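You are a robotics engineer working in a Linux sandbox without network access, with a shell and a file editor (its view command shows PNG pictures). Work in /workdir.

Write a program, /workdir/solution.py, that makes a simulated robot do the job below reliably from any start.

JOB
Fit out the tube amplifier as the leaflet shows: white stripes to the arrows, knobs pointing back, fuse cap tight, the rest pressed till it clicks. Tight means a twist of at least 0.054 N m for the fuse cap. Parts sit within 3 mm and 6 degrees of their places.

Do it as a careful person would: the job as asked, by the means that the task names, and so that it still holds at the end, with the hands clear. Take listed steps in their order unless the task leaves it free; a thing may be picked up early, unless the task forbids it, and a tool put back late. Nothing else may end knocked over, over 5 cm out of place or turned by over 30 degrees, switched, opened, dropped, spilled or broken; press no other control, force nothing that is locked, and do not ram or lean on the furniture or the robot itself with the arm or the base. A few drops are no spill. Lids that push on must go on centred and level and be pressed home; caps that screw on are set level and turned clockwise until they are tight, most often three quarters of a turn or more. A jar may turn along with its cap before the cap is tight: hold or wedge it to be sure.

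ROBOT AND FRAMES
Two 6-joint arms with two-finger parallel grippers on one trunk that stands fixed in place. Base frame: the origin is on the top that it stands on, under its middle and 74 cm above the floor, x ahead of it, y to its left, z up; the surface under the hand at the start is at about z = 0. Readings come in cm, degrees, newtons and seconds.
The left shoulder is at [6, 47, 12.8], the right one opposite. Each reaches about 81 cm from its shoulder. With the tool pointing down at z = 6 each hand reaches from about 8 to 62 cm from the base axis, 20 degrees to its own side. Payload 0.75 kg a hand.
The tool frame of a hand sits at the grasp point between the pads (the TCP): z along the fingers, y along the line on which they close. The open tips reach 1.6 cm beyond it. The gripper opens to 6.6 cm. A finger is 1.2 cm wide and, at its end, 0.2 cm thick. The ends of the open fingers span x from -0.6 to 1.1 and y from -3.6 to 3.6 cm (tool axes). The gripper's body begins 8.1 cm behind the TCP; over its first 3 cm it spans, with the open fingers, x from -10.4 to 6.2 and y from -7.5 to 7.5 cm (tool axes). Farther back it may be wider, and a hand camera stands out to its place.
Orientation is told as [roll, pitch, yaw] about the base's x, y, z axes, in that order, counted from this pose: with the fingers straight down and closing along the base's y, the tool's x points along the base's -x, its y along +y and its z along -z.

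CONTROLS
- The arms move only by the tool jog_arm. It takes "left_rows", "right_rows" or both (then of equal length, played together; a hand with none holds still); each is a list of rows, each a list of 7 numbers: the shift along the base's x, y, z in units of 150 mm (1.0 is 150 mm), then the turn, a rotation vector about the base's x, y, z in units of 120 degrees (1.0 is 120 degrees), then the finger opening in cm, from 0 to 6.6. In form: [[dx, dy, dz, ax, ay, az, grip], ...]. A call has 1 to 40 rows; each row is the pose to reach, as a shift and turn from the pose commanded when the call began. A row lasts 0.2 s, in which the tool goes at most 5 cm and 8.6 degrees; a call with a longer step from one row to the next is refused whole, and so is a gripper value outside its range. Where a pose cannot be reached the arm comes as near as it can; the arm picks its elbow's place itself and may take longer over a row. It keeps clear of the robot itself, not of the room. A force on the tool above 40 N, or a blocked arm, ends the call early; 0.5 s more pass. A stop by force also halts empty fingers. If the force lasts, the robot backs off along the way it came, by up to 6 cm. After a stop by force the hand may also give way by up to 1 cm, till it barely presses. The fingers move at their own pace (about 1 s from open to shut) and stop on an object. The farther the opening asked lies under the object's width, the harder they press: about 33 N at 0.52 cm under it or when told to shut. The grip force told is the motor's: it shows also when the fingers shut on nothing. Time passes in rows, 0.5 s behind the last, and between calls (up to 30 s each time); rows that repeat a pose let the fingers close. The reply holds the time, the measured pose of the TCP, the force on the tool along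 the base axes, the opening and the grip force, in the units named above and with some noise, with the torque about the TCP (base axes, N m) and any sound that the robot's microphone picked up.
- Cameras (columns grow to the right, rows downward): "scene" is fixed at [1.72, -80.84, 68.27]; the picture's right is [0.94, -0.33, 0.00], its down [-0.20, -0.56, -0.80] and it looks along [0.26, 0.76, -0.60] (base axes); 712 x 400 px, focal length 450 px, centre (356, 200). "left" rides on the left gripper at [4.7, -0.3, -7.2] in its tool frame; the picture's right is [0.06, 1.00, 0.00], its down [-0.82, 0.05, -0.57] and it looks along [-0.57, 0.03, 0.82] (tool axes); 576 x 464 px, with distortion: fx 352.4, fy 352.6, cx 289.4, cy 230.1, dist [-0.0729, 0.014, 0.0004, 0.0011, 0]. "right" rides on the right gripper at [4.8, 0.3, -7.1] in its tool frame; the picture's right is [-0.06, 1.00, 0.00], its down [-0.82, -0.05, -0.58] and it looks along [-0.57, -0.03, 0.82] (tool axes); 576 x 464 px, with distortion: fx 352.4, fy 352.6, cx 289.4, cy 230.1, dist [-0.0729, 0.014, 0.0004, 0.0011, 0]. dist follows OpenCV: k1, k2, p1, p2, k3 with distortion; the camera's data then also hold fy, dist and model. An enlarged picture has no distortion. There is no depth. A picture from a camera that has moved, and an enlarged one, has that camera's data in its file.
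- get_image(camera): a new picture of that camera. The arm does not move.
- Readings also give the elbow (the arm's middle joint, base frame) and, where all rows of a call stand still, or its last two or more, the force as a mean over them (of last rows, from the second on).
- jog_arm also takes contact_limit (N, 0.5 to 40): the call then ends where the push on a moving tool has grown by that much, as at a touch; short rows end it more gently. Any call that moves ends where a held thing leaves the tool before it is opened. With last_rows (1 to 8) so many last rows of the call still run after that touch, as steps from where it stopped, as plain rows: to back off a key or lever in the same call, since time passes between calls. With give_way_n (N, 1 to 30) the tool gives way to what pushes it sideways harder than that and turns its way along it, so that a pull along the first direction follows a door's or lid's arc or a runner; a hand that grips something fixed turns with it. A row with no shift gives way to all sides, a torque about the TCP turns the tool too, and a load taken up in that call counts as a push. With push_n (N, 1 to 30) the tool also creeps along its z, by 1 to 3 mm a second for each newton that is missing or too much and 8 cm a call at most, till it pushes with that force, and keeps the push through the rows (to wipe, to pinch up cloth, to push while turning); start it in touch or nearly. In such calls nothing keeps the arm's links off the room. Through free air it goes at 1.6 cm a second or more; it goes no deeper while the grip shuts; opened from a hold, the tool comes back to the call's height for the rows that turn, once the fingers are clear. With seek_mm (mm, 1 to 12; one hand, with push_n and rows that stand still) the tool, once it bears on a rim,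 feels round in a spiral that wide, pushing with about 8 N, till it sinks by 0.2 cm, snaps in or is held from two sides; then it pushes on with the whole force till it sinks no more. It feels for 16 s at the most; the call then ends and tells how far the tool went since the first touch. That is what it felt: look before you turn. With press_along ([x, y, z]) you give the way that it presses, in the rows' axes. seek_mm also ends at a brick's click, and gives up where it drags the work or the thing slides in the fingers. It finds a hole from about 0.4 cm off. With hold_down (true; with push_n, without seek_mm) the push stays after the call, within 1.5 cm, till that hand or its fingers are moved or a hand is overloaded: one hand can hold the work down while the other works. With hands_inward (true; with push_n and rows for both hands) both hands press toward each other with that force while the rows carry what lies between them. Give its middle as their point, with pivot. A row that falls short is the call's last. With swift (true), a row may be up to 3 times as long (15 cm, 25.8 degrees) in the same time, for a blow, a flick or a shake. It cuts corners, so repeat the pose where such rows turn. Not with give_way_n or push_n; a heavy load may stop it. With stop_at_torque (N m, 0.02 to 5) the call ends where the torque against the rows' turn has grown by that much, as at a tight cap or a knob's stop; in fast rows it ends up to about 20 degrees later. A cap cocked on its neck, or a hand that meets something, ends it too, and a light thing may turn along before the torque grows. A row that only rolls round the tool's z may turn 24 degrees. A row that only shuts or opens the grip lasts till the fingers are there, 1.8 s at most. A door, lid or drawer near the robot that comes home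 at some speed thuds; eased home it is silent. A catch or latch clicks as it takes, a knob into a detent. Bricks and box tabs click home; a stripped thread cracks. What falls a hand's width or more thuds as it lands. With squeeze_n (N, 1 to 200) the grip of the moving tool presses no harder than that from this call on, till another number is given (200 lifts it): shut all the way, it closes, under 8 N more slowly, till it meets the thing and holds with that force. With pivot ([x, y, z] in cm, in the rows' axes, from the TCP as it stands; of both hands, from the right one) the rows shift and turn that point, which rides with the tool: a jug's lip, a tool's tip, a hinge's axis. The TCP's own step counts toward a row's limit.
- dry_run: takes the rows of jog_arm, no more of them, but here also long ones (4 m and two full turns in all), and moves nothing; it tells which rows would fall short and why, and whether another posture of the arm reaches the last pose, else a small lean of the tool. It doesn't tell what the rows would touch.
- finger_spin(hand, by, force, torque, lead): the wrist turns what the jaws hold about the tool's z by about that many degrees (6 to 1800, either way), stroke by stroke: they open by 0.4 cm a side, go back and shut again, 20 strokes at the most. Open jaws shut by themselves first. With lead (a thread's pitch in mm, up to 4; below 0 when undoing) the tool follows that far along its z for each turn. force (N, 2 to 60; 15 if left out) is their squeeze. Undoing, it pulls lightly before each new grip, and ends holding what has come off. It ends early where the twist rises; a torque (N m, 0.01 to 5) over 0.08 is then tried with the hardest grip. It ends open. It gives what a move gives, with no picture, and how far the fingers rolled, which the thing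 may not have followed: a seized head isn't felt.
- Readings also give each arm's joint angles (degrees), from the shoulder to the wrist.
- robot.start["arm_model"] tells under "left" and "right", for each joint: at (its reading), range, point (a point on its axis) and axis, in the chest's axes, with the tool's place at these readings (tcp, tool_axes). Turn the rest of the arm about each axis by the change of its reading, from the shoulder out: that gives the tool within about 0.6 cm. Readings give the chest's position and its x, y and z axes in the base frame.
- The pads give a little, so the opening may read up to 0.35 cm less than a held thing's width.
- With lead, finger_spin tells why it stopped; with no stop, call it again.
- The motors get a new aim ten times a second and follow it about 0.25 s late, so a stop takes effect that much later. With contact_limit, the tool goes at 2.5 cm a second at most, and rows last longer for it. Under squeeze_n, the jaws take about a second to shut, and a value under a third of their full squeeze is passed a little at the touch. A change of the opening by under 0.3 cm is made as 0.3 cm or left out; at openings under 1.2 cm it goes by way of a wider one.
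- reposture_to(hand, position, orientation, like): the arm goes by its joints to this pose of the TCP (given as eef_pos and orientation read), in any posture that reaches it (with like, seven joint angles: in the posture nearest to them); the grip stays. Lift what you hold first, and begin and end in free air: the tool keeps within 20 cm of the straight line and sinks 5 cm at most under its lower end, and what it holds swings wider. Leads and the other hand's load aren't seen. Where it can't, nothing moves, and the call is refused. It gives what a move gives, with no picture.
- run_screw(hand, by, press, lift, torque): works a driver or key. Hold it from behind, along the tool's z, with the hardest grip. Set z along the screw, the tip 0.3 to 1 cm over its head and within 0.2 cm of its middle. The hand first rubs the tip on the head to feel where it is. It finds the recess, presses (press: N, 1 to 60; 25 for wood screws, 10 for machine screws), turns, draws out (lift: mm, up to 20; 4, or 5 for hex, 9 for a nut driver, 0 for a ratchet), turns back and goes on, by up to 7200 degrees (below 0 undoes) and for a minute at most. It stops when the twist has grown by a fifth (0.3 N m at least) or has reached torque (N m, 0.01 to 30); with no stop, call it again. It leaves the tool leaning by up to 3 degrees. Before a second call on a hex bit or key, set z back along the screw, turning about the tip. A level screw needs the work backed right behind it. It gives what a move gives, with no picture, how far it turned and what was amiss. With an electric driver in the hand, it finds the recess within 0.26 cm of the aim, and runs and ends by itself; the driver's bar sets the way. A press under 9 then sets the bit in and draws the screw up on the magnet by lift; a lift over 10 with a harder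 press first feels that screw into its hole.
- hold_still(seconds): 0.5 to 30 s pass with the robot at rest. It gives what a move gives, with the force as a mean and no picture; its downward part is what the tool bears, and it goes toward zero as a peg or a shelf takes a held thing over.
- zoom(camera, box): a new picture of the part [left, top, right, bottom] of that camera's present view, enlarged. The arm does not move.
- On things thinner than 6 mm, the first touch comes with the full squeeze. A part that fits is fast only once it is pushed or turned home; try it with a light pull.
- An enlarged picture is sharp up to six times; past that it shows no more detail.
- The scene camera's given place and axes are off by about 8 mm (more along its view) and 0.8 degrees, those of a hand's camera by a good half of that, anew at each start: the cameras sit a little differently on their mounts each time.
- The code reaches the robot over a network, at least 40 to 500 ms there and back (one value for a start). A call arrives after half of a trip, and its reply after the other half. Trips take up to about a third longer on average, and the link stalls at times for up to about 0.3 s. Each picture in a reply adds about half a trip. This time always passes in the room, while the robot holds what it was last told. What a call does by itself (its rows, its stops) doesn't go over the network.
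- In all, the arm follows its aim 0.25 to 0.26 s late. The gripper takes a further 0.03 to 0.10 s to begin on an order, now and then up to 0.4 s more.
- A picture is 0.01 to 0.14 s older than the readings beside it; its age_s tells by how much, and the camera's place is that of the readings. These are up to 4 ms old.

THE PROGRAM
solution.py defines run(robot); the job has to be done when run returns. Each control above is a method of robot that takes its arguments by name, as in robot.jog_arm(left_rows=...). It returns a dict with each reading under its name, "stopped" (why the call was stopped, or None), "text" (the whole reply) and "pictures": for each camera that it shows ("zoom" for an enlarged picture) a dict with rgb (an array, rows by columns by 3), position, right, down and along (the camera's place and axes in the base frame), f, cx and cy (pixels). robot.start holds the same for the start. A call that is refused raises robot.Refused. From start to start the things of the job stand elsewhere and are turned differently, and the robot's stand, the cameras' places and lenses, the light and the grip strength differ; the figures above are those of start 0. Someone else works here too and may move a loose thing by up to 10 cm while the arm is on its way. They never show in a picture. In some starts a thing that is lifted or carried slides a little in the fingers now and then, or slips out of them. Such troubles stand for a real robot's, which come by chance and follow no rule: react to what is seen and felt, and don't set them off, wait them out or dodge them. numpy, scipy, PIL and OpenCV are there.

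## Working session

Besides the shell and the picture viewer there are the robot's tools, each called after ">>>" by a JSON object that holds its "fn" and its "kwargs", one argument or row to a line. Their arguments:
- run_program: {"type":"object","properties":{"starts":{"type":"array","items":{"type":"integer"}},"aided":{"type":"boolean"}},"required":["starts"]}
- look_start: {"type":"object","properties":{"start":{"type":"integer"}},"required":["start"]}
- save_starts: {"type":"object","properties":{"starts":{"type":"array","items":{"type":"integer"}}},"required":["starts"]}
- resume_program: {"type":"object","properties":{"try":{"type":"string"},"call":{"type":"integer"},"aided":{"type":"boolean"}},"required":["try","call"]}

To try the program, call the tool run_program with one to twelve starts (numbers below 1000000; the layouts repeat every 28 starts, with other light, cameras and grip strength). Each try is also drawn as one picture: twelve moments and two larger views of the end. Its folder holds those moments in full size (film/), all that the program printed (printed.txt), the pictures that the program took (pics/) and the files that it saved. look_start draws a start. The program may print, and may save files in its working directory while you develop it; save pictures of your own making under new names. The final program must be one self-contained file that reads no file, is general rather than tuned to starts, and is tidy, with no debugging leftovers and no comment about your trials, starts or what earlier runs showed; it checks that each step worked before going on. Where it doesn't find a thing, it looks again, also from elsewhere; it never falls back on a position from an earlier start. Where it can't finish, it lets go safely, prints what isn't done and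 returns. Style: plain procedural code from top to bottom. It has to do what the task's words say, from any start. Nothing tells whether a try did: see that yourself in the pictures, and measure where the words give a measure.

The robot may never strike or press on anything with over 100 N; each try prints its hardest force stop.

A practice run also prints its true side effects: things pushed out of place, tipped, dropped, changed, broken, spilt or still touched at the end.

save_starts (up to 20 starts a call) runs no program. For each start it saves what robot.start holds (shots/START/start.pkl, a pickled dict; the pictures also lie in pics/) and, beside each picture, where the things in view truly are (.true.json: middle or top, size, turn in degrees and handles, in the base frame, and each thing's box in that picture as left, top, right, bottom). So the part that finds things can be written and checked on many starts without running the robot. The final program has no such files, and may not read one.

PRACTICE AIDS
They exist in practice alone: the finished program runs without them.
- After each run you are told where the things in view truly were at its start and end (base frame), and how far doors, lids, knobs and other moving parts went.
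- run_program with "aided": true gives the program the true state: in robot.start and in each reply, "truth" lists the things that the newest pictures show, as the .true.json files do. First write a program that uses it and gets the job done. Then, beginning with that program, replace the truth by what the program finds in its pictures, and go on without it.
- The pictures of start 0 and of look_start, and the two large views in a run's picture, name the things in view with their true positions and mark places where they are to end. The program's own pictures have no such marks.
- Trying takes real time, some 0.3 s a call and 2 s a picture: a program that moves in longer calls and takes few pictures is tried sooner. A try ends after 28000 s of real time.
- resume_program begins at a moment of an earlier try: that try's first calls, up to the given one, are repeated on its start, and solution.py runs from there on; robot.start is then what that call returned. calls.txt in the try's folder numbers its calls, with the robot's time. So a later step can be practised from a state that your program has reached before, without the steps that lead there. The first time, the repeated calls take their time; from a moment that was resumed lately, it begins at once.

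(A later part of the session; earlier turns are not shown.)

```bash
cd /workdir && ls && wc -l src/* && cat dev/build.sh && cat src/01_geometry.py src/02_space.py
```

```text
backup
dev
pics
runs
shots
solution.py
src
start0
view
   177 src/01_geometry.py
   131 src/02_space.py
   185 src/03_motion.py
   101 src/04_pictures.py
   218 src/05_chassis.py
   114 src/06_parts.py
   176 src/07_finding.py
   151 src/08_fitting.py
    99 src/09_setup.py
   178 src/10_looking.py
   154 src/11_planning.py
   190 src/12_handling.py
   144 src/13_seating.py
    65 src/14_job.py
  2083 total
#!/bin/bash
# build.sh [experiment.py|-]  (no argument: the final program, without the lines marked DEBUG)
cd /workdir
cat src/*.py > dev/lib0.py
(cat dev/lib0.py; echo "
def checkpoint(name): pass
def truth_of(part): return None
def dif(a,b): return (difference(a,b)/[DEG,DEG,DEG,1,1,1]).round(2)
def describe(G): return ''") > dev/lib.py
if [ -z "$1" ]; then grep -v '# DEBUG' dev/lib0.py > solution.py; elif [ "$1" = "-" ]; then cat dev/lib0.py dev/wrap.py > solution.py; else cat dev/lib0.py "$1" dev/wrap.py > solution.py; fi
python3 -c "import ast;ast.parse(open('solution.py').read())" && wc -l solution.py
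"""Fit out the tube amplifier with two arms and their hand cameras.

The arms are first calibrated on the lettering of the chassis and the table is surveyed. Each part is
then found, picked up, passed to the other hand where reach or grasp ask for it, measured in the
fingers, pressed or screwed home and checked. Lengths are in cm, angles in radians, poses 4x4 matrices.
"""
import itertools

import cv2
import numpy as np
from scipy.sparse.csgraph import dijkstra
from scipy.spatial.transform import Rotation

DEG = np.pi / 180
X, Y, Z = 0, 1, 2
HANDS = ('left', 'right')
OTHER = {'left': 'right', 'right': 'left'}
RANDOM = np.random.default_rng(1)
cv2.setNumThreads(1)

world = {}  # all that is known about the robot and the table; filled in by begin()


class Setback(Exception):
    """A step did not work out; the message tells what was seen or felt."""


# ---------------------------------------------------------------- poses

def turn(axis, angle):
    """Rotation about a coordinate axis; an array of angles gives an array of poses."""
    angle = np.asarray(angle, float)
    pose = np.zeros(angle.shape + (4, 4)) + np.eye(4)
    i, j = (axis + 1) % 3, (axis + 2) % 3
    pose[..., i, i] = pose[..., j, j] = np.cos(angle)
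    pose[..., j, i] = np.sin(angle)
    pose[..., i, j] = -np.sin(angle)
    return pose


def shift(x, y, z):
    offset = np.stack(np.broadcast_arrays(x, y, z), -1)
    pose = np.zeros(offset.shape[:-1] + (4, 4)) + np.eye(4)
    pose[..., :3, 3] = offset
    return pose


def frame(rotation, origin):
    pose = np.zeros(np.shape(rotation)[:-2] + (4, 4)) + np.eye(4)
    pose[..., :3, :3] = rotation
    pose[..., :3, 3] = origin
    return pose


def inverse(pose):
    back = np.swapaxes(pose[..., :3, :3], -1, -2)
    return frame(back, -(back @ pose[..., :3, 3:])[..., 0])


def nudge(step):
    """Pose from six numbers: a rotation vector and a shift."""
    step = np.asarray(step, float)
    return frame(Rotation.from_rotvec(step[..., :3]).as_matrix(), step[..., 3:])


def rotation_vector(pose):
    return Rotation.from_matrix(pose[..., :3, :3]).as_rotvec()


def difference(a, b):
    """Rotation vector and shift, in base axes, that lead from pose a to pose b."""
    return np.concatenate([rotation_vector(b @ inverse(a)), b[..., :3, 3] - a[..., :3, 3]], -1)


def apply(pose, points):
    """Points (n, 3) carried by one pose or by each of an array of poses."""
    points = np.asarray(points, float)
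    if points.ndim == 1:
        return pose[..., :3, :3] @ points + pose[..., :3, 3]
    return points @ np.swapaxes(pose[..., :3, :3], -1, -2) + pose[..., None, :3, 3]


def length(vectors):
    return np.sqrt(np.square(vectors).sum(-1))


def unit(vectors):
    return vectors / np.maximum(length(vectors), 1e-9)[..., None]


def wrap(angle):
    return (angle + np.pi) % (2 * np.pi) - np.pi


def heading(vector):
    return np.arctan2(vector[..., Y], vector[..., X])


def angle_between(a, b):
    return np.arccos(np.clip((unit(a) * unit(b)).sum(-1), -1, 1))


def grid(*values):
    """All combinations of the values, as one flat array for each."""
    return [a.ravel() for a in np.meshgrid(*values, indexing='ij')]


def solve(residuals, size, rounds=6, outlier=2.0, start=None):
    """Robust Gauss-Newton fit of parameters with a unit normal prior; gives them and their covariance."""
    values = np.zeros(size) if start is None else start
    for _ in range(rounds):
        now = residuals(values)
        slope = np.array([residuals(values + 1e-3 * e) - now for e in np.eye(size)]).T / 1e-3
        weight = 1 / (1 + (now / outlier) ** 2)
        normal = slope.T @ (slope * weight[:, None]) + np.eye(size)
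        values = values - np.linalg.solve(normal, slope.T @ (weight * now) + values)
    return values, np.linalg.inv(normal)


# ---------------------------------------------------------------- kinematics

UPPER_ARM, ELBOW_STEP, FOREARM, HAND_LENGTH = 30.0, 5.955, 30.0, 19.97
SHOULDER = {'left': np.array([6, 47, 12.8]), 'right': np.array([6, -47, 12.8])}
JOINT_SIGN = {'left': np.array([-1, 1, 1, -1, 1, -1]), 'right': np.ones(6)}
JOINT_LOW = np.array([-150, -98, 21, -168, 12, -168]) * DEG
JOINT_HIGH = np.array([150, 66, 170, 168, 120, 168]) * DEG
JOINT_PLAY = np.array([0.22, 0.5, 0.45, 0.15, 0.13, 0.3]) * DEG
JOINT_STIFFNESS = np.array([75, 230, 190, 40, 75, 22])  # N m per radian
FINGERS_DOWN = turn(Y, np.pi)


def links(hand, q):
    """Poses of upper arm, forearm and tool as the motors would tell them."""
    upper = shift(*SHOULDER[hand]) @ turn(Z, q[..., 0]) @ turn(Y, q[..., 1])
    fore = upper @ shift(ELBOW_STEP, 0, UPPER_ARM) @ turn(Y, q[..., 2])
    wrist = fore @ shift(0, 0, FOREARM) @ turn(Z, q[..., 3]) @ turn(Y, q[..., 4]) @ turn(Z, q[..., 5])
    return upper, fore, wrist @ shift(0, 0, HAND_LENGTH)


def true_links(hand, q):
    arm = world[hand]
    upper, fore, tool = (arm['base'] @ link for link in links(hand, q + arm['offset']))
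    return upper, fore, tool @ arm['fingers']


def tool_pose(hand, q=None):
    """Where the tool truly is at these joint readings, or now."""
    return true_links(hand, world[hand]['q'] if q is None else q)[2]


def joints_for(hand, pose):
    """Joint readings that bring the tool truly to the pose, and whether they are within reach."""
    pose = inverse(world[hand]['base']) @ pose @ inverse(world[hand]['fingers'])
    wrist = pose[..., :3, 3] - HAND_LENGTH * pose[..., :3, 2] - SHOULDER[hand]
    upper, lean = np.hypot(UPPER_ARM, ELBOW_STEP), np.arctan2(ELBOW_STEP, UPPER_ARM)
    cosine = (length(wrist) ** 2 - upper ** 2 - FOREARM ** 2) / (2 * upper * FOREARM)
    bend = np.arccos(np.clip(cosine, -1, 1))
    waist = heading(wrist)
    shoulder = (np.arctan2(length(wrist[..., :2]), wrist[..., Z]) - lean
                - np.arctan2(FOREARM * np.sin(bend), upper + FOREARM * np.cos(bend)))
    rest = turn(Y, -shoulder - bend - lean) @ turn(Z, -waist) @ pose
    q = np.stack([waist, shoulder, bend + lean, heading(rest[..., :3, 2]), np.arccos(np.clip(rest[..., 2, 2], -1, 1)),
                  np.arctan2(rest[..., 2, 1], -rest[..., 2, 0])], -1) - world[hand]['offset']
    return q, joint_margin(q) > 0


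def joint_margin(q):
    return np.minimum(q - JOINT_LOW, JOINT_HIGH - q).min(-1)


def refine_joints(hand, q, told, precision):
    """Sharpen coarse joint readings with the finer tool pose that is told beside them."""
    def residuals(step):
        return difference(links(hand, q + step * 0.3 * DEG)[2], told) / np.repeat(precision, 3)
    return q + solve(residuals, 6, rounds=2, outlier=1e6)[0] * 0.3 * DEG


# ---------------------------------------------------------------- room to move

OPEN = 6.6
FINGER_TIP = 1.6
BODY_BALLS = np.array([(0, y, -9.5, 1.9) for y in range(-6, 7, 2)] + [
    (5, 0, -8.4, 1.3), (3, 0, -9.2, 1.3), (-8.8, -0.8, -11.3, 2.9), (-8.8, 0.8, -11.3, 2.9), (-5, 0, -12.5, 2),
    (0, 0, -12.5, 3.3), (0, 0, -16.5, 3)], float)
UPPER_BALLS = np.array([(0, 0, z, 4) for z in (5, 11, 17, 23, 29)], float)
FORE_BALLS = np.array([(0, 0, z, radius) for z, radius in ((30, 4.2), (26, 4), (22, 3.7), (17, 3.7), (12, 4), (6, 5), (0, 5.5))])
ARM_BALL_COUNT = len(FORE_BALLS) + len(UPPER_BALLS)
TABLE_LEFT, TABLE_BACK = 59, 72  # walls may stand right behind these edges


def finger_balls(opening, dense=False):
    """Both fingers as balls (x, y, z, radius) in the tool frame."""
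    height = np.array([0.15, 0.55, 1.1, 1.8, 2.7, 3.9, 5.3, 6.8, 8.4])
    radius = np.array([0.15, 0.22, 0.32, 0.45, 0.6, 0.78, 0.95, 0.95, 0.9])
    if dense:
        height, radius = (np.interp(np.arange(0, 8.1, 0.25), np.arange(9), values) for values in (height, radius))
    across = np.minimum(0.65 + 0.3 * height, 2.75) - radius
    rails = np.linspace(-1, 1, 5 if dense else 3)
    return np.vstack([np.c_[0.1 + rail * across, side * (opening / 2 + 0.08 * height + radius), FINGER_TIP - height, radius]
                      [:4 if rail == 0 and not dense else None] for side in (-1, 1) for rail in rails])


def gripper_balls(opening):
    return np.vstack([finger_balls(opening), BODY_BALLS])


def carry(pose, balls):
    """Balls carried by one pose or by each of an array of poses."""
    centres = apply(pose, balls[:, :3])
    return np.concatenate([centres, np.broadcast_to(balls[:, 3:], centres.shape[:-1] + (1,))], -1)


def arm_balls(hand, q=None, opening=None, load=None):
    """An arm as balls in the base frame, the gripper's (and its load's) first."""
    upper, fore, tool = true_links(hand, world[hand]['q'] if q is None else q)
    front = gripper_balls(world[hand]['width'] if opening is None else opening)
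    front = front if load is None else np.vstack([front, load])
    return np.concatenate([carry(tool, front), carry(fore, FORE_BALLS), carry(upper, UPPER_BALLS)], -2)


def box(pose, half):
    return {'pose': pose, 'into': inverse(pose), 'half': np.array(half, float), 'round': False}


def cylinder(pose, radius, low, high):
    return dict(box(pose @ shift(0, 0, (low + high) / 2), (radius, radius, (high - low) / 2)), round=True)


def distance_to(solid, points):
    """Signed distance of points from a box or cylinder."""
    local = np.abs(points @ solid['into'][:3, :3].T + solid['into'][:3, 3])
    if solid['round']:
        local[..., X] = np.hypot(local[..., X], local[..., Y])
        local[..., Y] = -1e3
    local -= solid['half']
    x, y, z = local[..., X], local[..., Y], local[..., Z]
    outside = np.sqrt(np.maximum(x, 0) ** 2 + np.maximum(y, 0) ** 2 + np.maximum(z, 0) ** 2)
    return outside + np.minimum(np.maximum(np.maximum(x, y), z), 0)


def gap_to_solids(balls, solids, enough=4.0):
    """Least distance of each set of balls from the solids; more than `enough` is not told apart."""
    gap = np.full(balls.shape[:-1], enough)
    centres, radius = balls[..., :3].reshape(-1, 3), balls[..., 3].ravel()
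    lowest = centres[:, Z] - radius - enough
    for solid in solids:
        extent = np.abs(solid['pose'][:3, :3]) @ solid['half']
        near = np.flatnonzero(lowest < solid['pose'][Z, 3] + extent[Z])
        for axis in (X, Y):
            near = near[np.abs(centres[near, axis] - solid['pose'][axis, 3]) < extent[axis] + radius[near] + enough]
        gap.flat[near] = np.minimum(gap.flat[near], distance_to(solid, centres[near]) - radius[near])
    return gap.min(-1)


def gap_at(points, solids):
    return gap_to_solids(np.concatenate([points, 0 * points[..., :1]], -1)[..., None, :], solids)


def gap_between(a, b):
    """Least distance between sets of balls; leading dimensions broadcast."""
    a, b = a.astype(np.float32), b.astype(np.float32)
    square = (np.square(a[..., :3]).sum(-1)[..., None] + np.square(b[..., :3]).sum(-1)[..., None, :]
              - 2 * a[..., :3] @ np.swapaxes(b[..., :3], -1, -2))
    return (np.sqrt(np.maximum(square, 0)) - a[..., 3, None] - b[..., None, :, 3]).min((-1, -2))


def robot_stand():
    """The arms' pedestals and the post between them."""
    solids = [cylinder(np.eye(4), 5.2, 0, 5.5), cylinder(np.eye(4), 4.2, 0, 13), cylinder(shift(-12, 0, 0), 9, 54, 76),
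              cylinder(shift(0.5, 0, 11) @ turn(Y, -21 * DEG), 3.5, 0, 55)]
    for x, y, _ in SHOULDER.values():
        solids += [cylinder(shift(x, y, 0), 11, 0, 1), cylinder(shift(x, y, 0), 6.5, 0, 17)]
    return solids


def surroundings(without=()):
    """Everything on the table as boxes and cylinders, leaving out the given parts."""
    solids = robot_stand() + world['fixtures']
    for part in world['parts']:
        if part['holder'] is None and not any(part is other for other in without):
            solids += part_solids(part['kind'], part['pose'])
    return solids


def load_of(hand):
    """The held part as balls in the tool frame, if there is one."""
    for part in world['parts']:
        if part['holder'] == hand:
            return carry(part['in_tool'], part_balls(part['kind']))
    return None


def clearance(hand, q, solids, opening=None, load=None, other=True):
    """Least distance of an arm from the solids, the table, itself and the other arm, for each row of q."""
    gaps, pedestal = [], cylinder(shift(*SHOULDER[hand][:2], 0), 18, 0, 20)  # the robot keeps its hand out of this
    for some in np.array_split(q.reshape(-1, 6), q.size // 1200 + 1):
        balls = arm_balls(hand, some, opening, load)
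        front, _, behind = np.split(balls, [-ARM_BALL_COUNT, 2 - ARM_BALL_COUNT], axis=1)
        walls = np.minimum(np.minimum(TABLE_BACK - balls[..., X], TABLE_LEFT - balls[..., Y]), balls[..., Z])
        gap = np.minimum(gap_to_solids(balls[:, :-len(UPPER_BALLS)], solids), (walls - balls[..., 3]).min(-1))
        gap = np.minimum(gap, gap_between(front, behind))
        gap = np.minimum(gap, distance_to(pedestal, apply(tool_pose(hand, some), (0, 0, -12))))
        if other:
            gap = np.minimum(gap, gap_between(balls, arm_balls(OTHER[hand], load=load_of(OTHER[hand]))))
        gaps.append(gap)
    return np.concatenate(gaps).reshape(q.shape[:-1])
```

```bash
cd /workdir && cat src/03_motion.py src/04_pictures.py src/06_parts.py
```

```text
# ---------------------------------------------------------------- motion

REST = np.array([0, -40, 110, 0, 100, 0]) * DEG
REST_ROWS = 4  # rows that the joints need to creep to their aim


def take_readings(reply):
    """Note where the arms are."""
    for hand in HANDS:
        arm = world[hand]
        q = np.array(reply[hand + '_joint angles'])[[0, 1, 3, 4, 5, 6]] * DEG * JOINT_SIGN[hand]
        told = frame(Rotation.from_euler('xyz', reply[hand + '_orientation'], degrees=True).as_matrix()
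                     @ FINGERS_DOWN[:3, :3], reply[hand + '_eef_pos'])
        arm['q'] = refine_joints(hand, q, told, (0.05 * DEG, 0.01))
        arm['width'] = reply[hand + '_width']
        arm['force'] = np.array(reply[hand + '_force'])
    world['clicks'] += 'snap' in reply.get('heard', '')
    for part in world['parts']:
        if part['holder'] is not None and world[part['holder']]['width'] < 0.5 * part['width']:
            forget(part)
            raise Setback(f"the {part['kind']} slipped out of the fingers")
    return reply


def forget(part):
    world['parts'] = [other for other in world['parts'] if other is not part]


def command_for(hand, q, lead):
    """The pose to command so that the soft joints, sagging under the arm's weight, come to rest at q."""
    fore = q[..., 1] + q[..., 2]
    hand_reach = np.sin(fore) * np.cos(q[..., 4]) + np.cos(fore) * np.sin(q[..., 4]) * np.cos(q[..., 3])
    elbow = 0.55 * np.sin(fore) + 0.11 * hand_reach
    sag = np.zeros(q.shape)
    sag[..., 1], sag[..., 2] = elbow + np.sin(q[..., 1] + 0.2), elbow
    return links(hand, q + lead - sag * DEG)[2]


def jog(hand, path, strain=None, **options):
    """Command a list of joint positions, each joint leading by its play in the way that it goes.

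    `strain` is how far beyond that the joints are commanded in order to push on something.
    """
    arm = world[hand]
    leads = [arm['lead']]
    for step in np.diff([arm['q']] + list(path), axis=0):
        leads.append(np.clip(leads[-1] + 8 * step, -JOINT_PLAY, JOINT_PLAY))
    ramp = np.minimum(np.arange(1, len(path) + 1) / max(len(path) - 2, 1), 1)[:, None]
    beyond = leads[1:] + arm['strain'] + ramp * ((0 if strain is None else strain) - arm['strain'])
    steps = difference(command_for(hand, arm['q'], arm['lead'] + arm['strain']), command_for(hand, np.array(path), beyond))
    rows = np.c_[steps[:, 3:] / 15, steps[:, :3] / (120 * DEG), np.full(len(steps), arm['grip'])]
    arm.update(lead=np.zeros(6), strain=np.zeros(6))
    reply = take_readings(world['robot'].jog_arm(**{hand + '_rows': rows.tolist()}, **options))
    reply['cut_short'] = bool(reply['stopped']) or 'out of reach' in reply['text']
    if not reply['cut_short']:
        arm['lead'] = np.clip(path[-1] + leads[-1] - arm['q'], -JOINT_PLAY, JOINT_PLAY)
        arm['strain'] = (path[-1] + beyond[-1] - arm['q'] - arm['lead']) * (strain is not None)
    return reply


def strain_for(hand, point, force):
    """How far the soft joints have to be commanded beyond where they are to bear on a point with a force."""
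    q, riding = world[hand]['q'], apply(inverse(tool_pose(hand)), point)
    levers = (apply(tool_pose(hand, q + 1e-4 * np.eye(6)), riding) - point) / 1e-4
    return levers @ force / 100 / JOINT_STIFFNESS


def in_steps(hand, start, goal, stride):
    """Joint positions on the straight way from start (left out) to goal, at most a stride of the tool apart."""
    fine = start + (goal - start) * np.linspace(0, 1, 21)[:, None]
    tools = links(hand, fine)[2]
    steps = difference(tools[:-1], tools[1:])
    count = int(20 * max(length(steps[:, 3:]).max() / stride, length(steps[:, :3]).max() / (6.5 * DEG))) + 1
    return start + (goal - start) * np.linspace(0, 1, count + 1)[1:, None]


def follow(hand, corners, stride=3.5):
    """Go through the joint positions in straight lines; a stop on the way is a setback."""
    for corner in corners:
        for _ in range(8):
            path = in_steps(hand, world[hand]['q'], corner, stride)
            reply = jog(hand, list(path[:24]) + [path[:24][-1]] * REST_ROWS)
            if reply['stopped']:
                raise Setback(f"the {hand} arm was stopped: {reply['stopped']}")
            if len(path) <= 24 or reply['cut_short']:
                break
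        off = difference(tool_pose(hand), tool_pose(hand, corner))
        if length(off[:3]) > 8 * DEG or length(off[3:]) > 3.5:
            raise Setback(f'the {hand} arm fell short of its aim')


def way_is_clear(hand, start, goal, solids, margin):
    path, load = in_steps(hand, start, goal, 1.2), load_of(hand)
    return all(clearance(hand, some, solids, load=load).min() > margin for some in (path[len(path) // 12::6], path))


def find_way(hand, start, goal, margin=1.5):
    """Corners of a free way between two joint positions, through a roadmap whose edges are tried when needed."""
    solids, load, ends = surroundings(), load_of(hand), np.array([start, goal])
    margins = np.minimum(margin, 0.8 * clearance(hand, ends, solids, load=load) - 0.02)
    if way_is_clear(hand, start, goal, solids, margin):
        return [goal]
    tools = tool_pose(hand, ends)[:, None]
    steps = np.array([2, 5, 10, 16])
    escapes = np.concatenate([shift(0, 0, steps) @ tools, tools @ shift(0, 0, -steps)], 1).reshape(-1, 4, 4)
    escapes, ok = joints_for(hand, escapes)
    share, spread = RANDOM.uniform(0, 1, (300, 1)).round(1), RANDOM.uniform(5, 40, (300, 1)) * DEG
    scatter = start + share * (goal - start) + spread * RANDOM.normal([0, -0.4, -0.2, 0, 0, 0], 0.7, (300, 6))
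    nodes = np.vstack([escapes[ok], np.clip(scatter, JOINT_LOW, JOINT_HIGH)])
    nodes = np.vstack([ends, nodes[clearance(hand, nodes, solids, load=load) > margin + 0.2]])
    margins = np.r_[margins, np.full(len(nodes) - 2, margin)]
    cost = length((nodes[:, None] - nodes) * [2, 2, 1.5, 0.7, 0.7, 0.5]) ** 1.4 + 0.15
    tried = np.zeros(cost.shape, bool)
    for _ in range(150):
        before, route = dijkstra(cost, indices=1, return_predecessors=True)[1], [0]
        while route[-1] > -1 and route[-1] != 1:
            route.append(before[route[-1]])
        if route[-1] != 1:
            break
        for a, b in zip(route, route[1:]):
            if not tried[a, b] and not way_is_clear(hand, nodes[a], nodes[b], solids, min(margins[a], margins[b])):
                cost[a, b] = cost[b, a] = np.inf
                break
            tried[a, b] = True
        else:
            return shortened(hand, list(nodes[route]), solids, margin)
    return None


def shortened(hand, corners, solids, margin):
    """The corners after the first, without those that can be cut."""
    kept = corners[:1]
    for corner, after in zip(corners[1:], corners[2:]):
        if not way_is_clear(hand, kept[-1], after, solids, margin):
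            kept.append(corner)
    return kept[1:] + corners[-1:]


def travel(hand, goal):
    """Go to a joint position round whatever is in the way; the other arm makes room if it has to."""
    way = find_way(hand, world[hand]['q'], goal)
    if way is None and np.abs(world[OTHER[hand]]['q'] - REST).max() > 5 * DEG and goal is not REST:
        travel(OTHER[hand], REST)
        way = find_way(hand, world[hand]['q'], goal)
    if way is None:
        raise Setback(f'there is no free way for the {hand} arm')
    follow(hand, way)


def line_to(hand, goal, stride):
    """Joint positions that lead the tool in a straight line from where it is to a pose."""
    start = tool_pose(hand)
    step = difference(start, goal)
    count = int(max(length(step[3:]) / stride, length(step[:3]) / (5 * DEG))) + 1
    share = np.linspace(0, 1, count + 1)[1:, None]
    poses = frame(nudge(step * share)[:, :3, :3] @ start[:3, :3], start[:3, 3] + step[3:] * share)
    path = joints_for(hand, poses)[0]
    if np.abs(np.diff(np.vstack([world[hand]['q'], path]), axis=0)).max() > 35 * DEG or joint_margin(path[-1]) < -5 * DEG:
        raise Setback(f'the {hand} arm cannot go straight there')
    return list(path)


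def glide(hand, goal, stride=1.5, **options):
    """Move the tool in a straight line."""
    path = line_to(hand, goal, stride)
    return jog(hand, path + path[-1:] * REST_ROWS, **options)


def settle(hand, goal, within=0.06, point=(0, 0, 0), tries=6):
    """Correct the tool's pose until a point that rides with it is where it should be; gives what is left."""
    for remaining in range(tries, -1, -1):
        now = tool_pose(hand)
        off = max(length(apply(goal, point) - apply(now, point)), 5 * length(difference(now, goal)[:3]))
        if off < within or remaining == 0:
            return off
        glide(hand, goal)


def set_fingers(hand, opening, **options):
    """Open or shut the fingers and wait for them; gives the width that they reach."""
    world[hand]['grip'] = float(np.clip(opening, 0, OPEN))
    jog(hand, [world[hand]['q']] * 3, **options)
    return world[hand]['width']


# ---------------------------------------------------------------- pictures

def told_camera_pose(picture):
    axes = np.array([picture['right'], picture['down'], picture['along']]).T
    return frame(Rotation.from_matrix(axes).as_matrix(), picture['position'])


def camera_pose(hand, q):
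    return tool_pose(hand, q) @ world[hand]['mount']


def project(picture, points, pose=None):
    """Pixels at which points in the base frame appear."""
    pose = picture['pose'] if pose is None else pose
    local = (np.asarray(points) - pose[:3, 3]) @ pose[:3, :3]
    depth = np.maximum(local[..., Z], 0.01)
    x, y = local[..., X] / depth, local[..., Y] / depth
    if 'dist' in picture:
        k1, k2, p1, p2, _ = picture['dist']
        square = np.minimum(x * x + y * y, 3)
        radial = 1 + k1 * square + k2 * square ** 2
        x, y = (x * radial + 2 * p1 * x * y + p2 * (square + 2 * x * x),
                y * radial + 2 * p2 * x * y + p1 * (square + 2 * y * y))
    return np.stack([picture['cx'] + picture['f'] * x, picture['cy'] + picture.get('fy', picture['f']) * y], -1)


def inside(picture, pixels, border=1):
    height, width = picture['rgb'].shape[:2]
    return ((pixels[..., 0] >= border) & (pixels[..., 0] < width - 1 - border)
            & (pixels[..., 1] >= border) & (pixels[..., 1] < height - 1 - border))


def sample(image, pixels):
    """Image values at an array of pixel positions."""
    flat = np.clip(pixels, -9, 9999).reshape(-1, 2).astype(np.float32)
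    padded = np.resize(flat, (len(flat) // 1024 + 1, 1024, 2))
    values = cv2.remap(image, padded, None, cv2.INTER_LINEAR, borderMode=cv2.BORDER_REPLICATE)
    return values.reshape((-1,) + image.shape[2:])[:len(flat)].reshape(pixels.shape[:-1] + image.shape[2:])


def take_picture(hand, around=None, radius=None):
    """A picture from a hand's camera, enlarged about a ball of the given centre and radius if there is one."""
    arm = world[hand]
    if around is None:
        picture = world['robot'].get_image(camera=hand)['pictures'][hand]
    else:
        pose = camera_pose(hand, arm['q'])
        size = np.array(arm['lens']['rgb'].shape[1::-1])
        half = np.clip(arm['lens']['f'] * radius / length(around - pose[:3, 3]) / size[1], 1 / 12, 1 / 2) * size
        middle = np.clip(project(arm['lens'], around, pose), half, size - half)
        corners = np.r_[middle - half, middle + half].round().astype(int).tolist()
        picture = world['robot'].zoom(camera=hand, box=corners)['pictures']['zoom']
    told = told_camera_pose(picture) @ inverse(arm['told_mount'])
    arm['q'] = refine_joints(hand, arm['q'], told, (0.01 * DEG, 0.01))
    return dict(picture, hand=hand, q=arm['q'], pose=camera_pose(hand, arm['q']),
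                stance={h: (world[h]['q'], world[h]['width']) for h in HANDS})


def cameras_looking(target, distance, slant, azimuth, roll):
    """Camera poses that have the target a little above the picture's middle, clear of the fingers."""
    return (shift(*target) @ turn(Z, azimuth) @ turn(Y, slant) @ shift(0, 0, distance) @ turn(Y, np.pi)
            @ turn(Z, roll) @ turn(X, -8 * DEG))


def viewpoints(hand, cameras, margin=2.0, other=True):
    """Those of the camera poses that the hand can take: their indices and joint positions."""
    q, ok = joints_for(hand, cameras @ inverse(world[hand]['mount']))
    index = np.flatnonzero(ok)
    index = index[clearance(hand, q[index], surroundings(), OPEN, load_of(hand), other) > margin]
    return index, q[index]


def outline_mask(picture, balls, grow=0.0):
    """Pixels covered by the convex hull of some balls; those beside or behind the camera are left out."""
    pose = picture['pose']
    mask = np.zeros(picture['rgb'].shape[:2], np.uint8)
    angles = np.arange(0, 360, 30) * DEG
    sight = unit(balls[:, :3] - pose[:3, 3])
    across = unit(np.cross(sight, pose[:3, Y]))
    rims = balls[:, None, :3] + (balls[:, 3] + grow)[:, None, None] * (
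        np.cos(angles)[:, None] * across[:, None] + np.sin(angles)[:, None] * np.cross(sight, across)[:, None])
    rims = rims[unit(rims - pose[:3, 3]) @ pose[:3, Z] > 0.3]
    if len(rims) > 2:
        cv2.fillConvexPoly(mask, cv2.convexHull(project(picture, rims).round().astype(np.int32)), 1)
    return mask > 0


def robot_mask(picture, grow=0.15):
    """Pixels in which the robot's fingers and arms hide the scene."""
    if 'robot' not in picture:
        picture['robot'] = np.zeros(picture['rgb'].shape[:2], bool)
        for hand, (q, width) in picture['stance'].items():
            fingers = np.split(carry(tool_pose(hand, q), finger_balls(width)), 2)
            for finger in fingers:
                picture['robot'] |= outline_mask(picture, finger, grow)
            others = arm_balls(hand, q, width)[2 * len(fingers[0]):]
            for ball in others[len(BODY_BALLS) if hand == picture['hand'] else 0:]:
                picture['robot'] |= outline_mask(picture, ball[None], 1.0)
    return picture['robot']


# ---------------------------------------------------------------- the parts
# A part's frame lies in its seat, z up along its axis and x towards its white mark. Its outline runs
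# from the bottom to the top as (height, radius, material of the stretch that begins there).

OCTAL_PLUG = [(-1.3, 0, None), (-1.3, 0.4, None), (-1.15, 0.98, None)]
OUTLINES = {
    'capacitor': OCTAL_PLUG + [(0, 0.98, 'black'), (0, 1.6, 'black'), (1.16, 1.6, 'blue'), (1.18, 1.73, 'blue'),
                               (6.75, 1.73, 'blue'), (7, 1.4, None), (7, 0, None)],
    'rectifier': OCTAL_PLUG + [(0, 0.98, 'brown'), (0, 1.64, 'brown'), (2.2, 1.64, 'glass'), (2.22, 1.5, 'glass'),
                               (5.2, 2.17, 'glass'), (6.2, 2.17, 'glass'), (8.2, 1.57, 'glass'), (9.4, 1.53, 'glass'),
                               (10.15, 1.05, 'glass'), (10.6, 0, None)],
    'power': OCTAL_PLUG + [(0, 0.98, 'black'), (0, 1.64, 'black'), (1.95, 1.64, 'glass'), (1.97, 1.53, 'glass'),
                           (7.1, 1.55, 'glass'), (7.85, 1.05, 'glass'), (8.3, 0, None)],
    'preamp': [(-0.7, 0, None), (-0.7, 0.6, None), (0, 0.6, 'glass'), (0, 0.9, 'glass'), (0.2, 1.04, 'glass'),
               (3.9, 1.04, 'glass'), (4.25, 0.75, 'glass'), (4.6, 0.15, None), (4.9, 0.12, None), (4.9, 0, None)],
    'shield': [(0, 0, None), (0, 1.4, 'silver'), (6, 1.4, None), (6, 0, None)],
    'fuse': [(0, 0, 'silver'), (0, 0.3, 'silver'), (0.65, 0.31, 'glass'), (2.55, 0.31, 'silver'), (3.2, 0.3, 'silver'),
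             (3.2, 0, None)],
    'cap': [(0, 0, 'black'), (0, 1.13, 'black'), (2.4, 1.13, 'black'), (2.58, 1.03, 'black'), (2.7, 0, None)],
    'jewel': [(0, 0, None), (0, 0.95, None), (1.1, 0.95, None), (1.1, 0.8, 'red'), (1.55, 0.67, 'red'), (1.83, 0.35, 'red'),
              (1.83, 0, None)],
    'knob': [(0, 0, 'maroon'), (0, 1.59, 'maroon'), (0.2, 1.59, 'maroon'), (0.55, 1.25, 'maroon'), (1.85, 1.12, 'maroon'),
             (2, 1, 'maroon'), (2, 0, None)],
}
MARKS = {  # the white mark's middle line from (height, radius) to (height, radius), and its width
    'capacitor': ((0.25, 1.64), (0.95, 1.64), 0.4), 'rectifier': ((0.3, 1.68), (1.9, 1.68), 0.4),
    'power': ((0.3, 1.68), (1.7, 1.68), 0.4), 'knob': ((2.03, 0.45), (2.03, 1.15), 0.24),
}
JOBS = [('capacitor', OCTAL_SOCKETS[0], DECK + 1.45), ('rectifier', OCTAL_SOCKETS[1], DECK + 1.45),
        ('power', OCTAL_SOCKETS[2], DECK + 1.45), ('power', OCTAL_SOCKETS[3], DECK + 1.45),
        ('preamp', PREAMP_SOCKETS[0], DECK + 0.8), ('preamp', PREAMP_SOCKETS[1], DECK + 0.8),
        ('shield', PREAMP_SOCKETS[0], DECK), ('shield', PREAMP_SOCKETS[1], DECK),
        ('fuse', FUSE_HOLDER, DECK + 0.05), ('cap', FUSE_HOLDER, DECK + 0.9), ('jewel', PILOT_POST, DECK + 0.2),
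        ('knob', SHAFTS[0], DECK + 0.4), ('knob', SHAFTS[1], DECK + 0.4)]
ENTRY = {'capacitor': 1.25, 'rectifier': 1.25, 'power': 1.25, 'preamp': 0.7, 'shield': 5.7, 'fuse': 2.0, 'cap': 1.15,
         'jewel': 0.8, 'knob': 1.15}  # how high over its seat a part can first touch
BLOCK_HALF, BLOCK_TOP = (9.5, 7.2), 2.0
LEAFLET_LEAN = 36 * DEG


def outline(kind):
    """Heights and radii of the corners of a part's outline."""
    return np.array([corner[:2] for corner in OUTLINES[kind]], float).T


def radius_at(kind, height):
    heights, radii = outline(kind)
    return np.interp(height, heights + 1e-6 * np.arange(len(heights)), radii)


def middle_of(kind):
    return np.array([0, 0, outline(kind)[0][[0, -1]].mean()])


def size_of(kind):
    """Radius of the ball about the part's middle that holds it."""
    heights, radii = outline(kind)
    return np.hypot(heights - middle_of(kind)[Z], radii).max()


def part_solids(kind, pose):
    heights, radii = outline(kind)
    return [cylinder(pose, radii.max(), heights[0], heights[-1])]


def part_balls(kind):
    heights, radii = outline(kind)
    along = np.arange(heights[0] + 0.3, heights[-1], 0.5)
    radius = np.minimum(radius_at(kind, along), np.minimum(along - heights[0], heights[-1] - along) + 0.1)
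    return np.c_[0 * along, 0 * along, along, radius]


def rest_poses(kind):
    """The ways in which a part can rest on a level top, its middle over the origin; upright comes first."""
    heights, radii = outline(kind)
    corners = np.c_[np.r_[radii, -radii], np.r_[heights, heights] - middle_of(kind)[Z]]
    tilts = np.arange(0, 181) * DEG
    rise = (corners @ [np.sin(tilts), -np.cos(tilts)]).max(0)
    padded = np.r_[rise[1], rise, rise[-2]]
    stable = (rise <= padded[:-2]) & (rise <= padded[2:])
    return shift(0, 0, rise[stable]) @ turn(Y, tilts[stable]) @ shift(*-middle_of(kind))


def surface_of(kind):
    """Patches of a part's surface: their places, normals, areas and materials."""
    step = 0.2 + 0.1 * size_of(kind)
    patches = []
    for (low, inner, material), (high, outer, _) in zip(OUTLINES[kind], OUTLINES[kind][1:]):
        span = np.hypot(high - low, outer - inner)
        rings = int(round(span / step)) or int(span > 0.3)
        for share in (np.arange(rings) + 0.5) / max(rings, 1):
            height, radius = low + share * (high - low), inner + share * (outer - inner)
            count = int(2 * np.pi * radius / step) + 3
            for angle in (np.arange(count) + len(patches) % 3 / 3) * 2 * np.pi / count:
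                out = np.array([np.cos(angle), np.sin(angle)])
                patches.append((np.r_[radius * out, height], np.r_[(high - low) * out, inner - outer] / span,
                                2 * np.pi * radius * span / rings / count, material))
    return patches


def pose_of(part):
    return part['pose'] if part['holder'] is None else tool_pose(part['holder']) @ part['in_tool']


def seat_of(job):
    """Where a part is to end: stripes to the front, pointers to the back."""
    kind, (x, y), height = job
    return world['chassis'] @ shift(x, y, height) @ turn(Z, (90 if kind == 'knob' else -90) * DEG)


def turned_over(kind, pose):
    return pose @ shift(*middle_of(kind)) @ turn(X, np.pi) @ shift(*-middle_of(kind))
```

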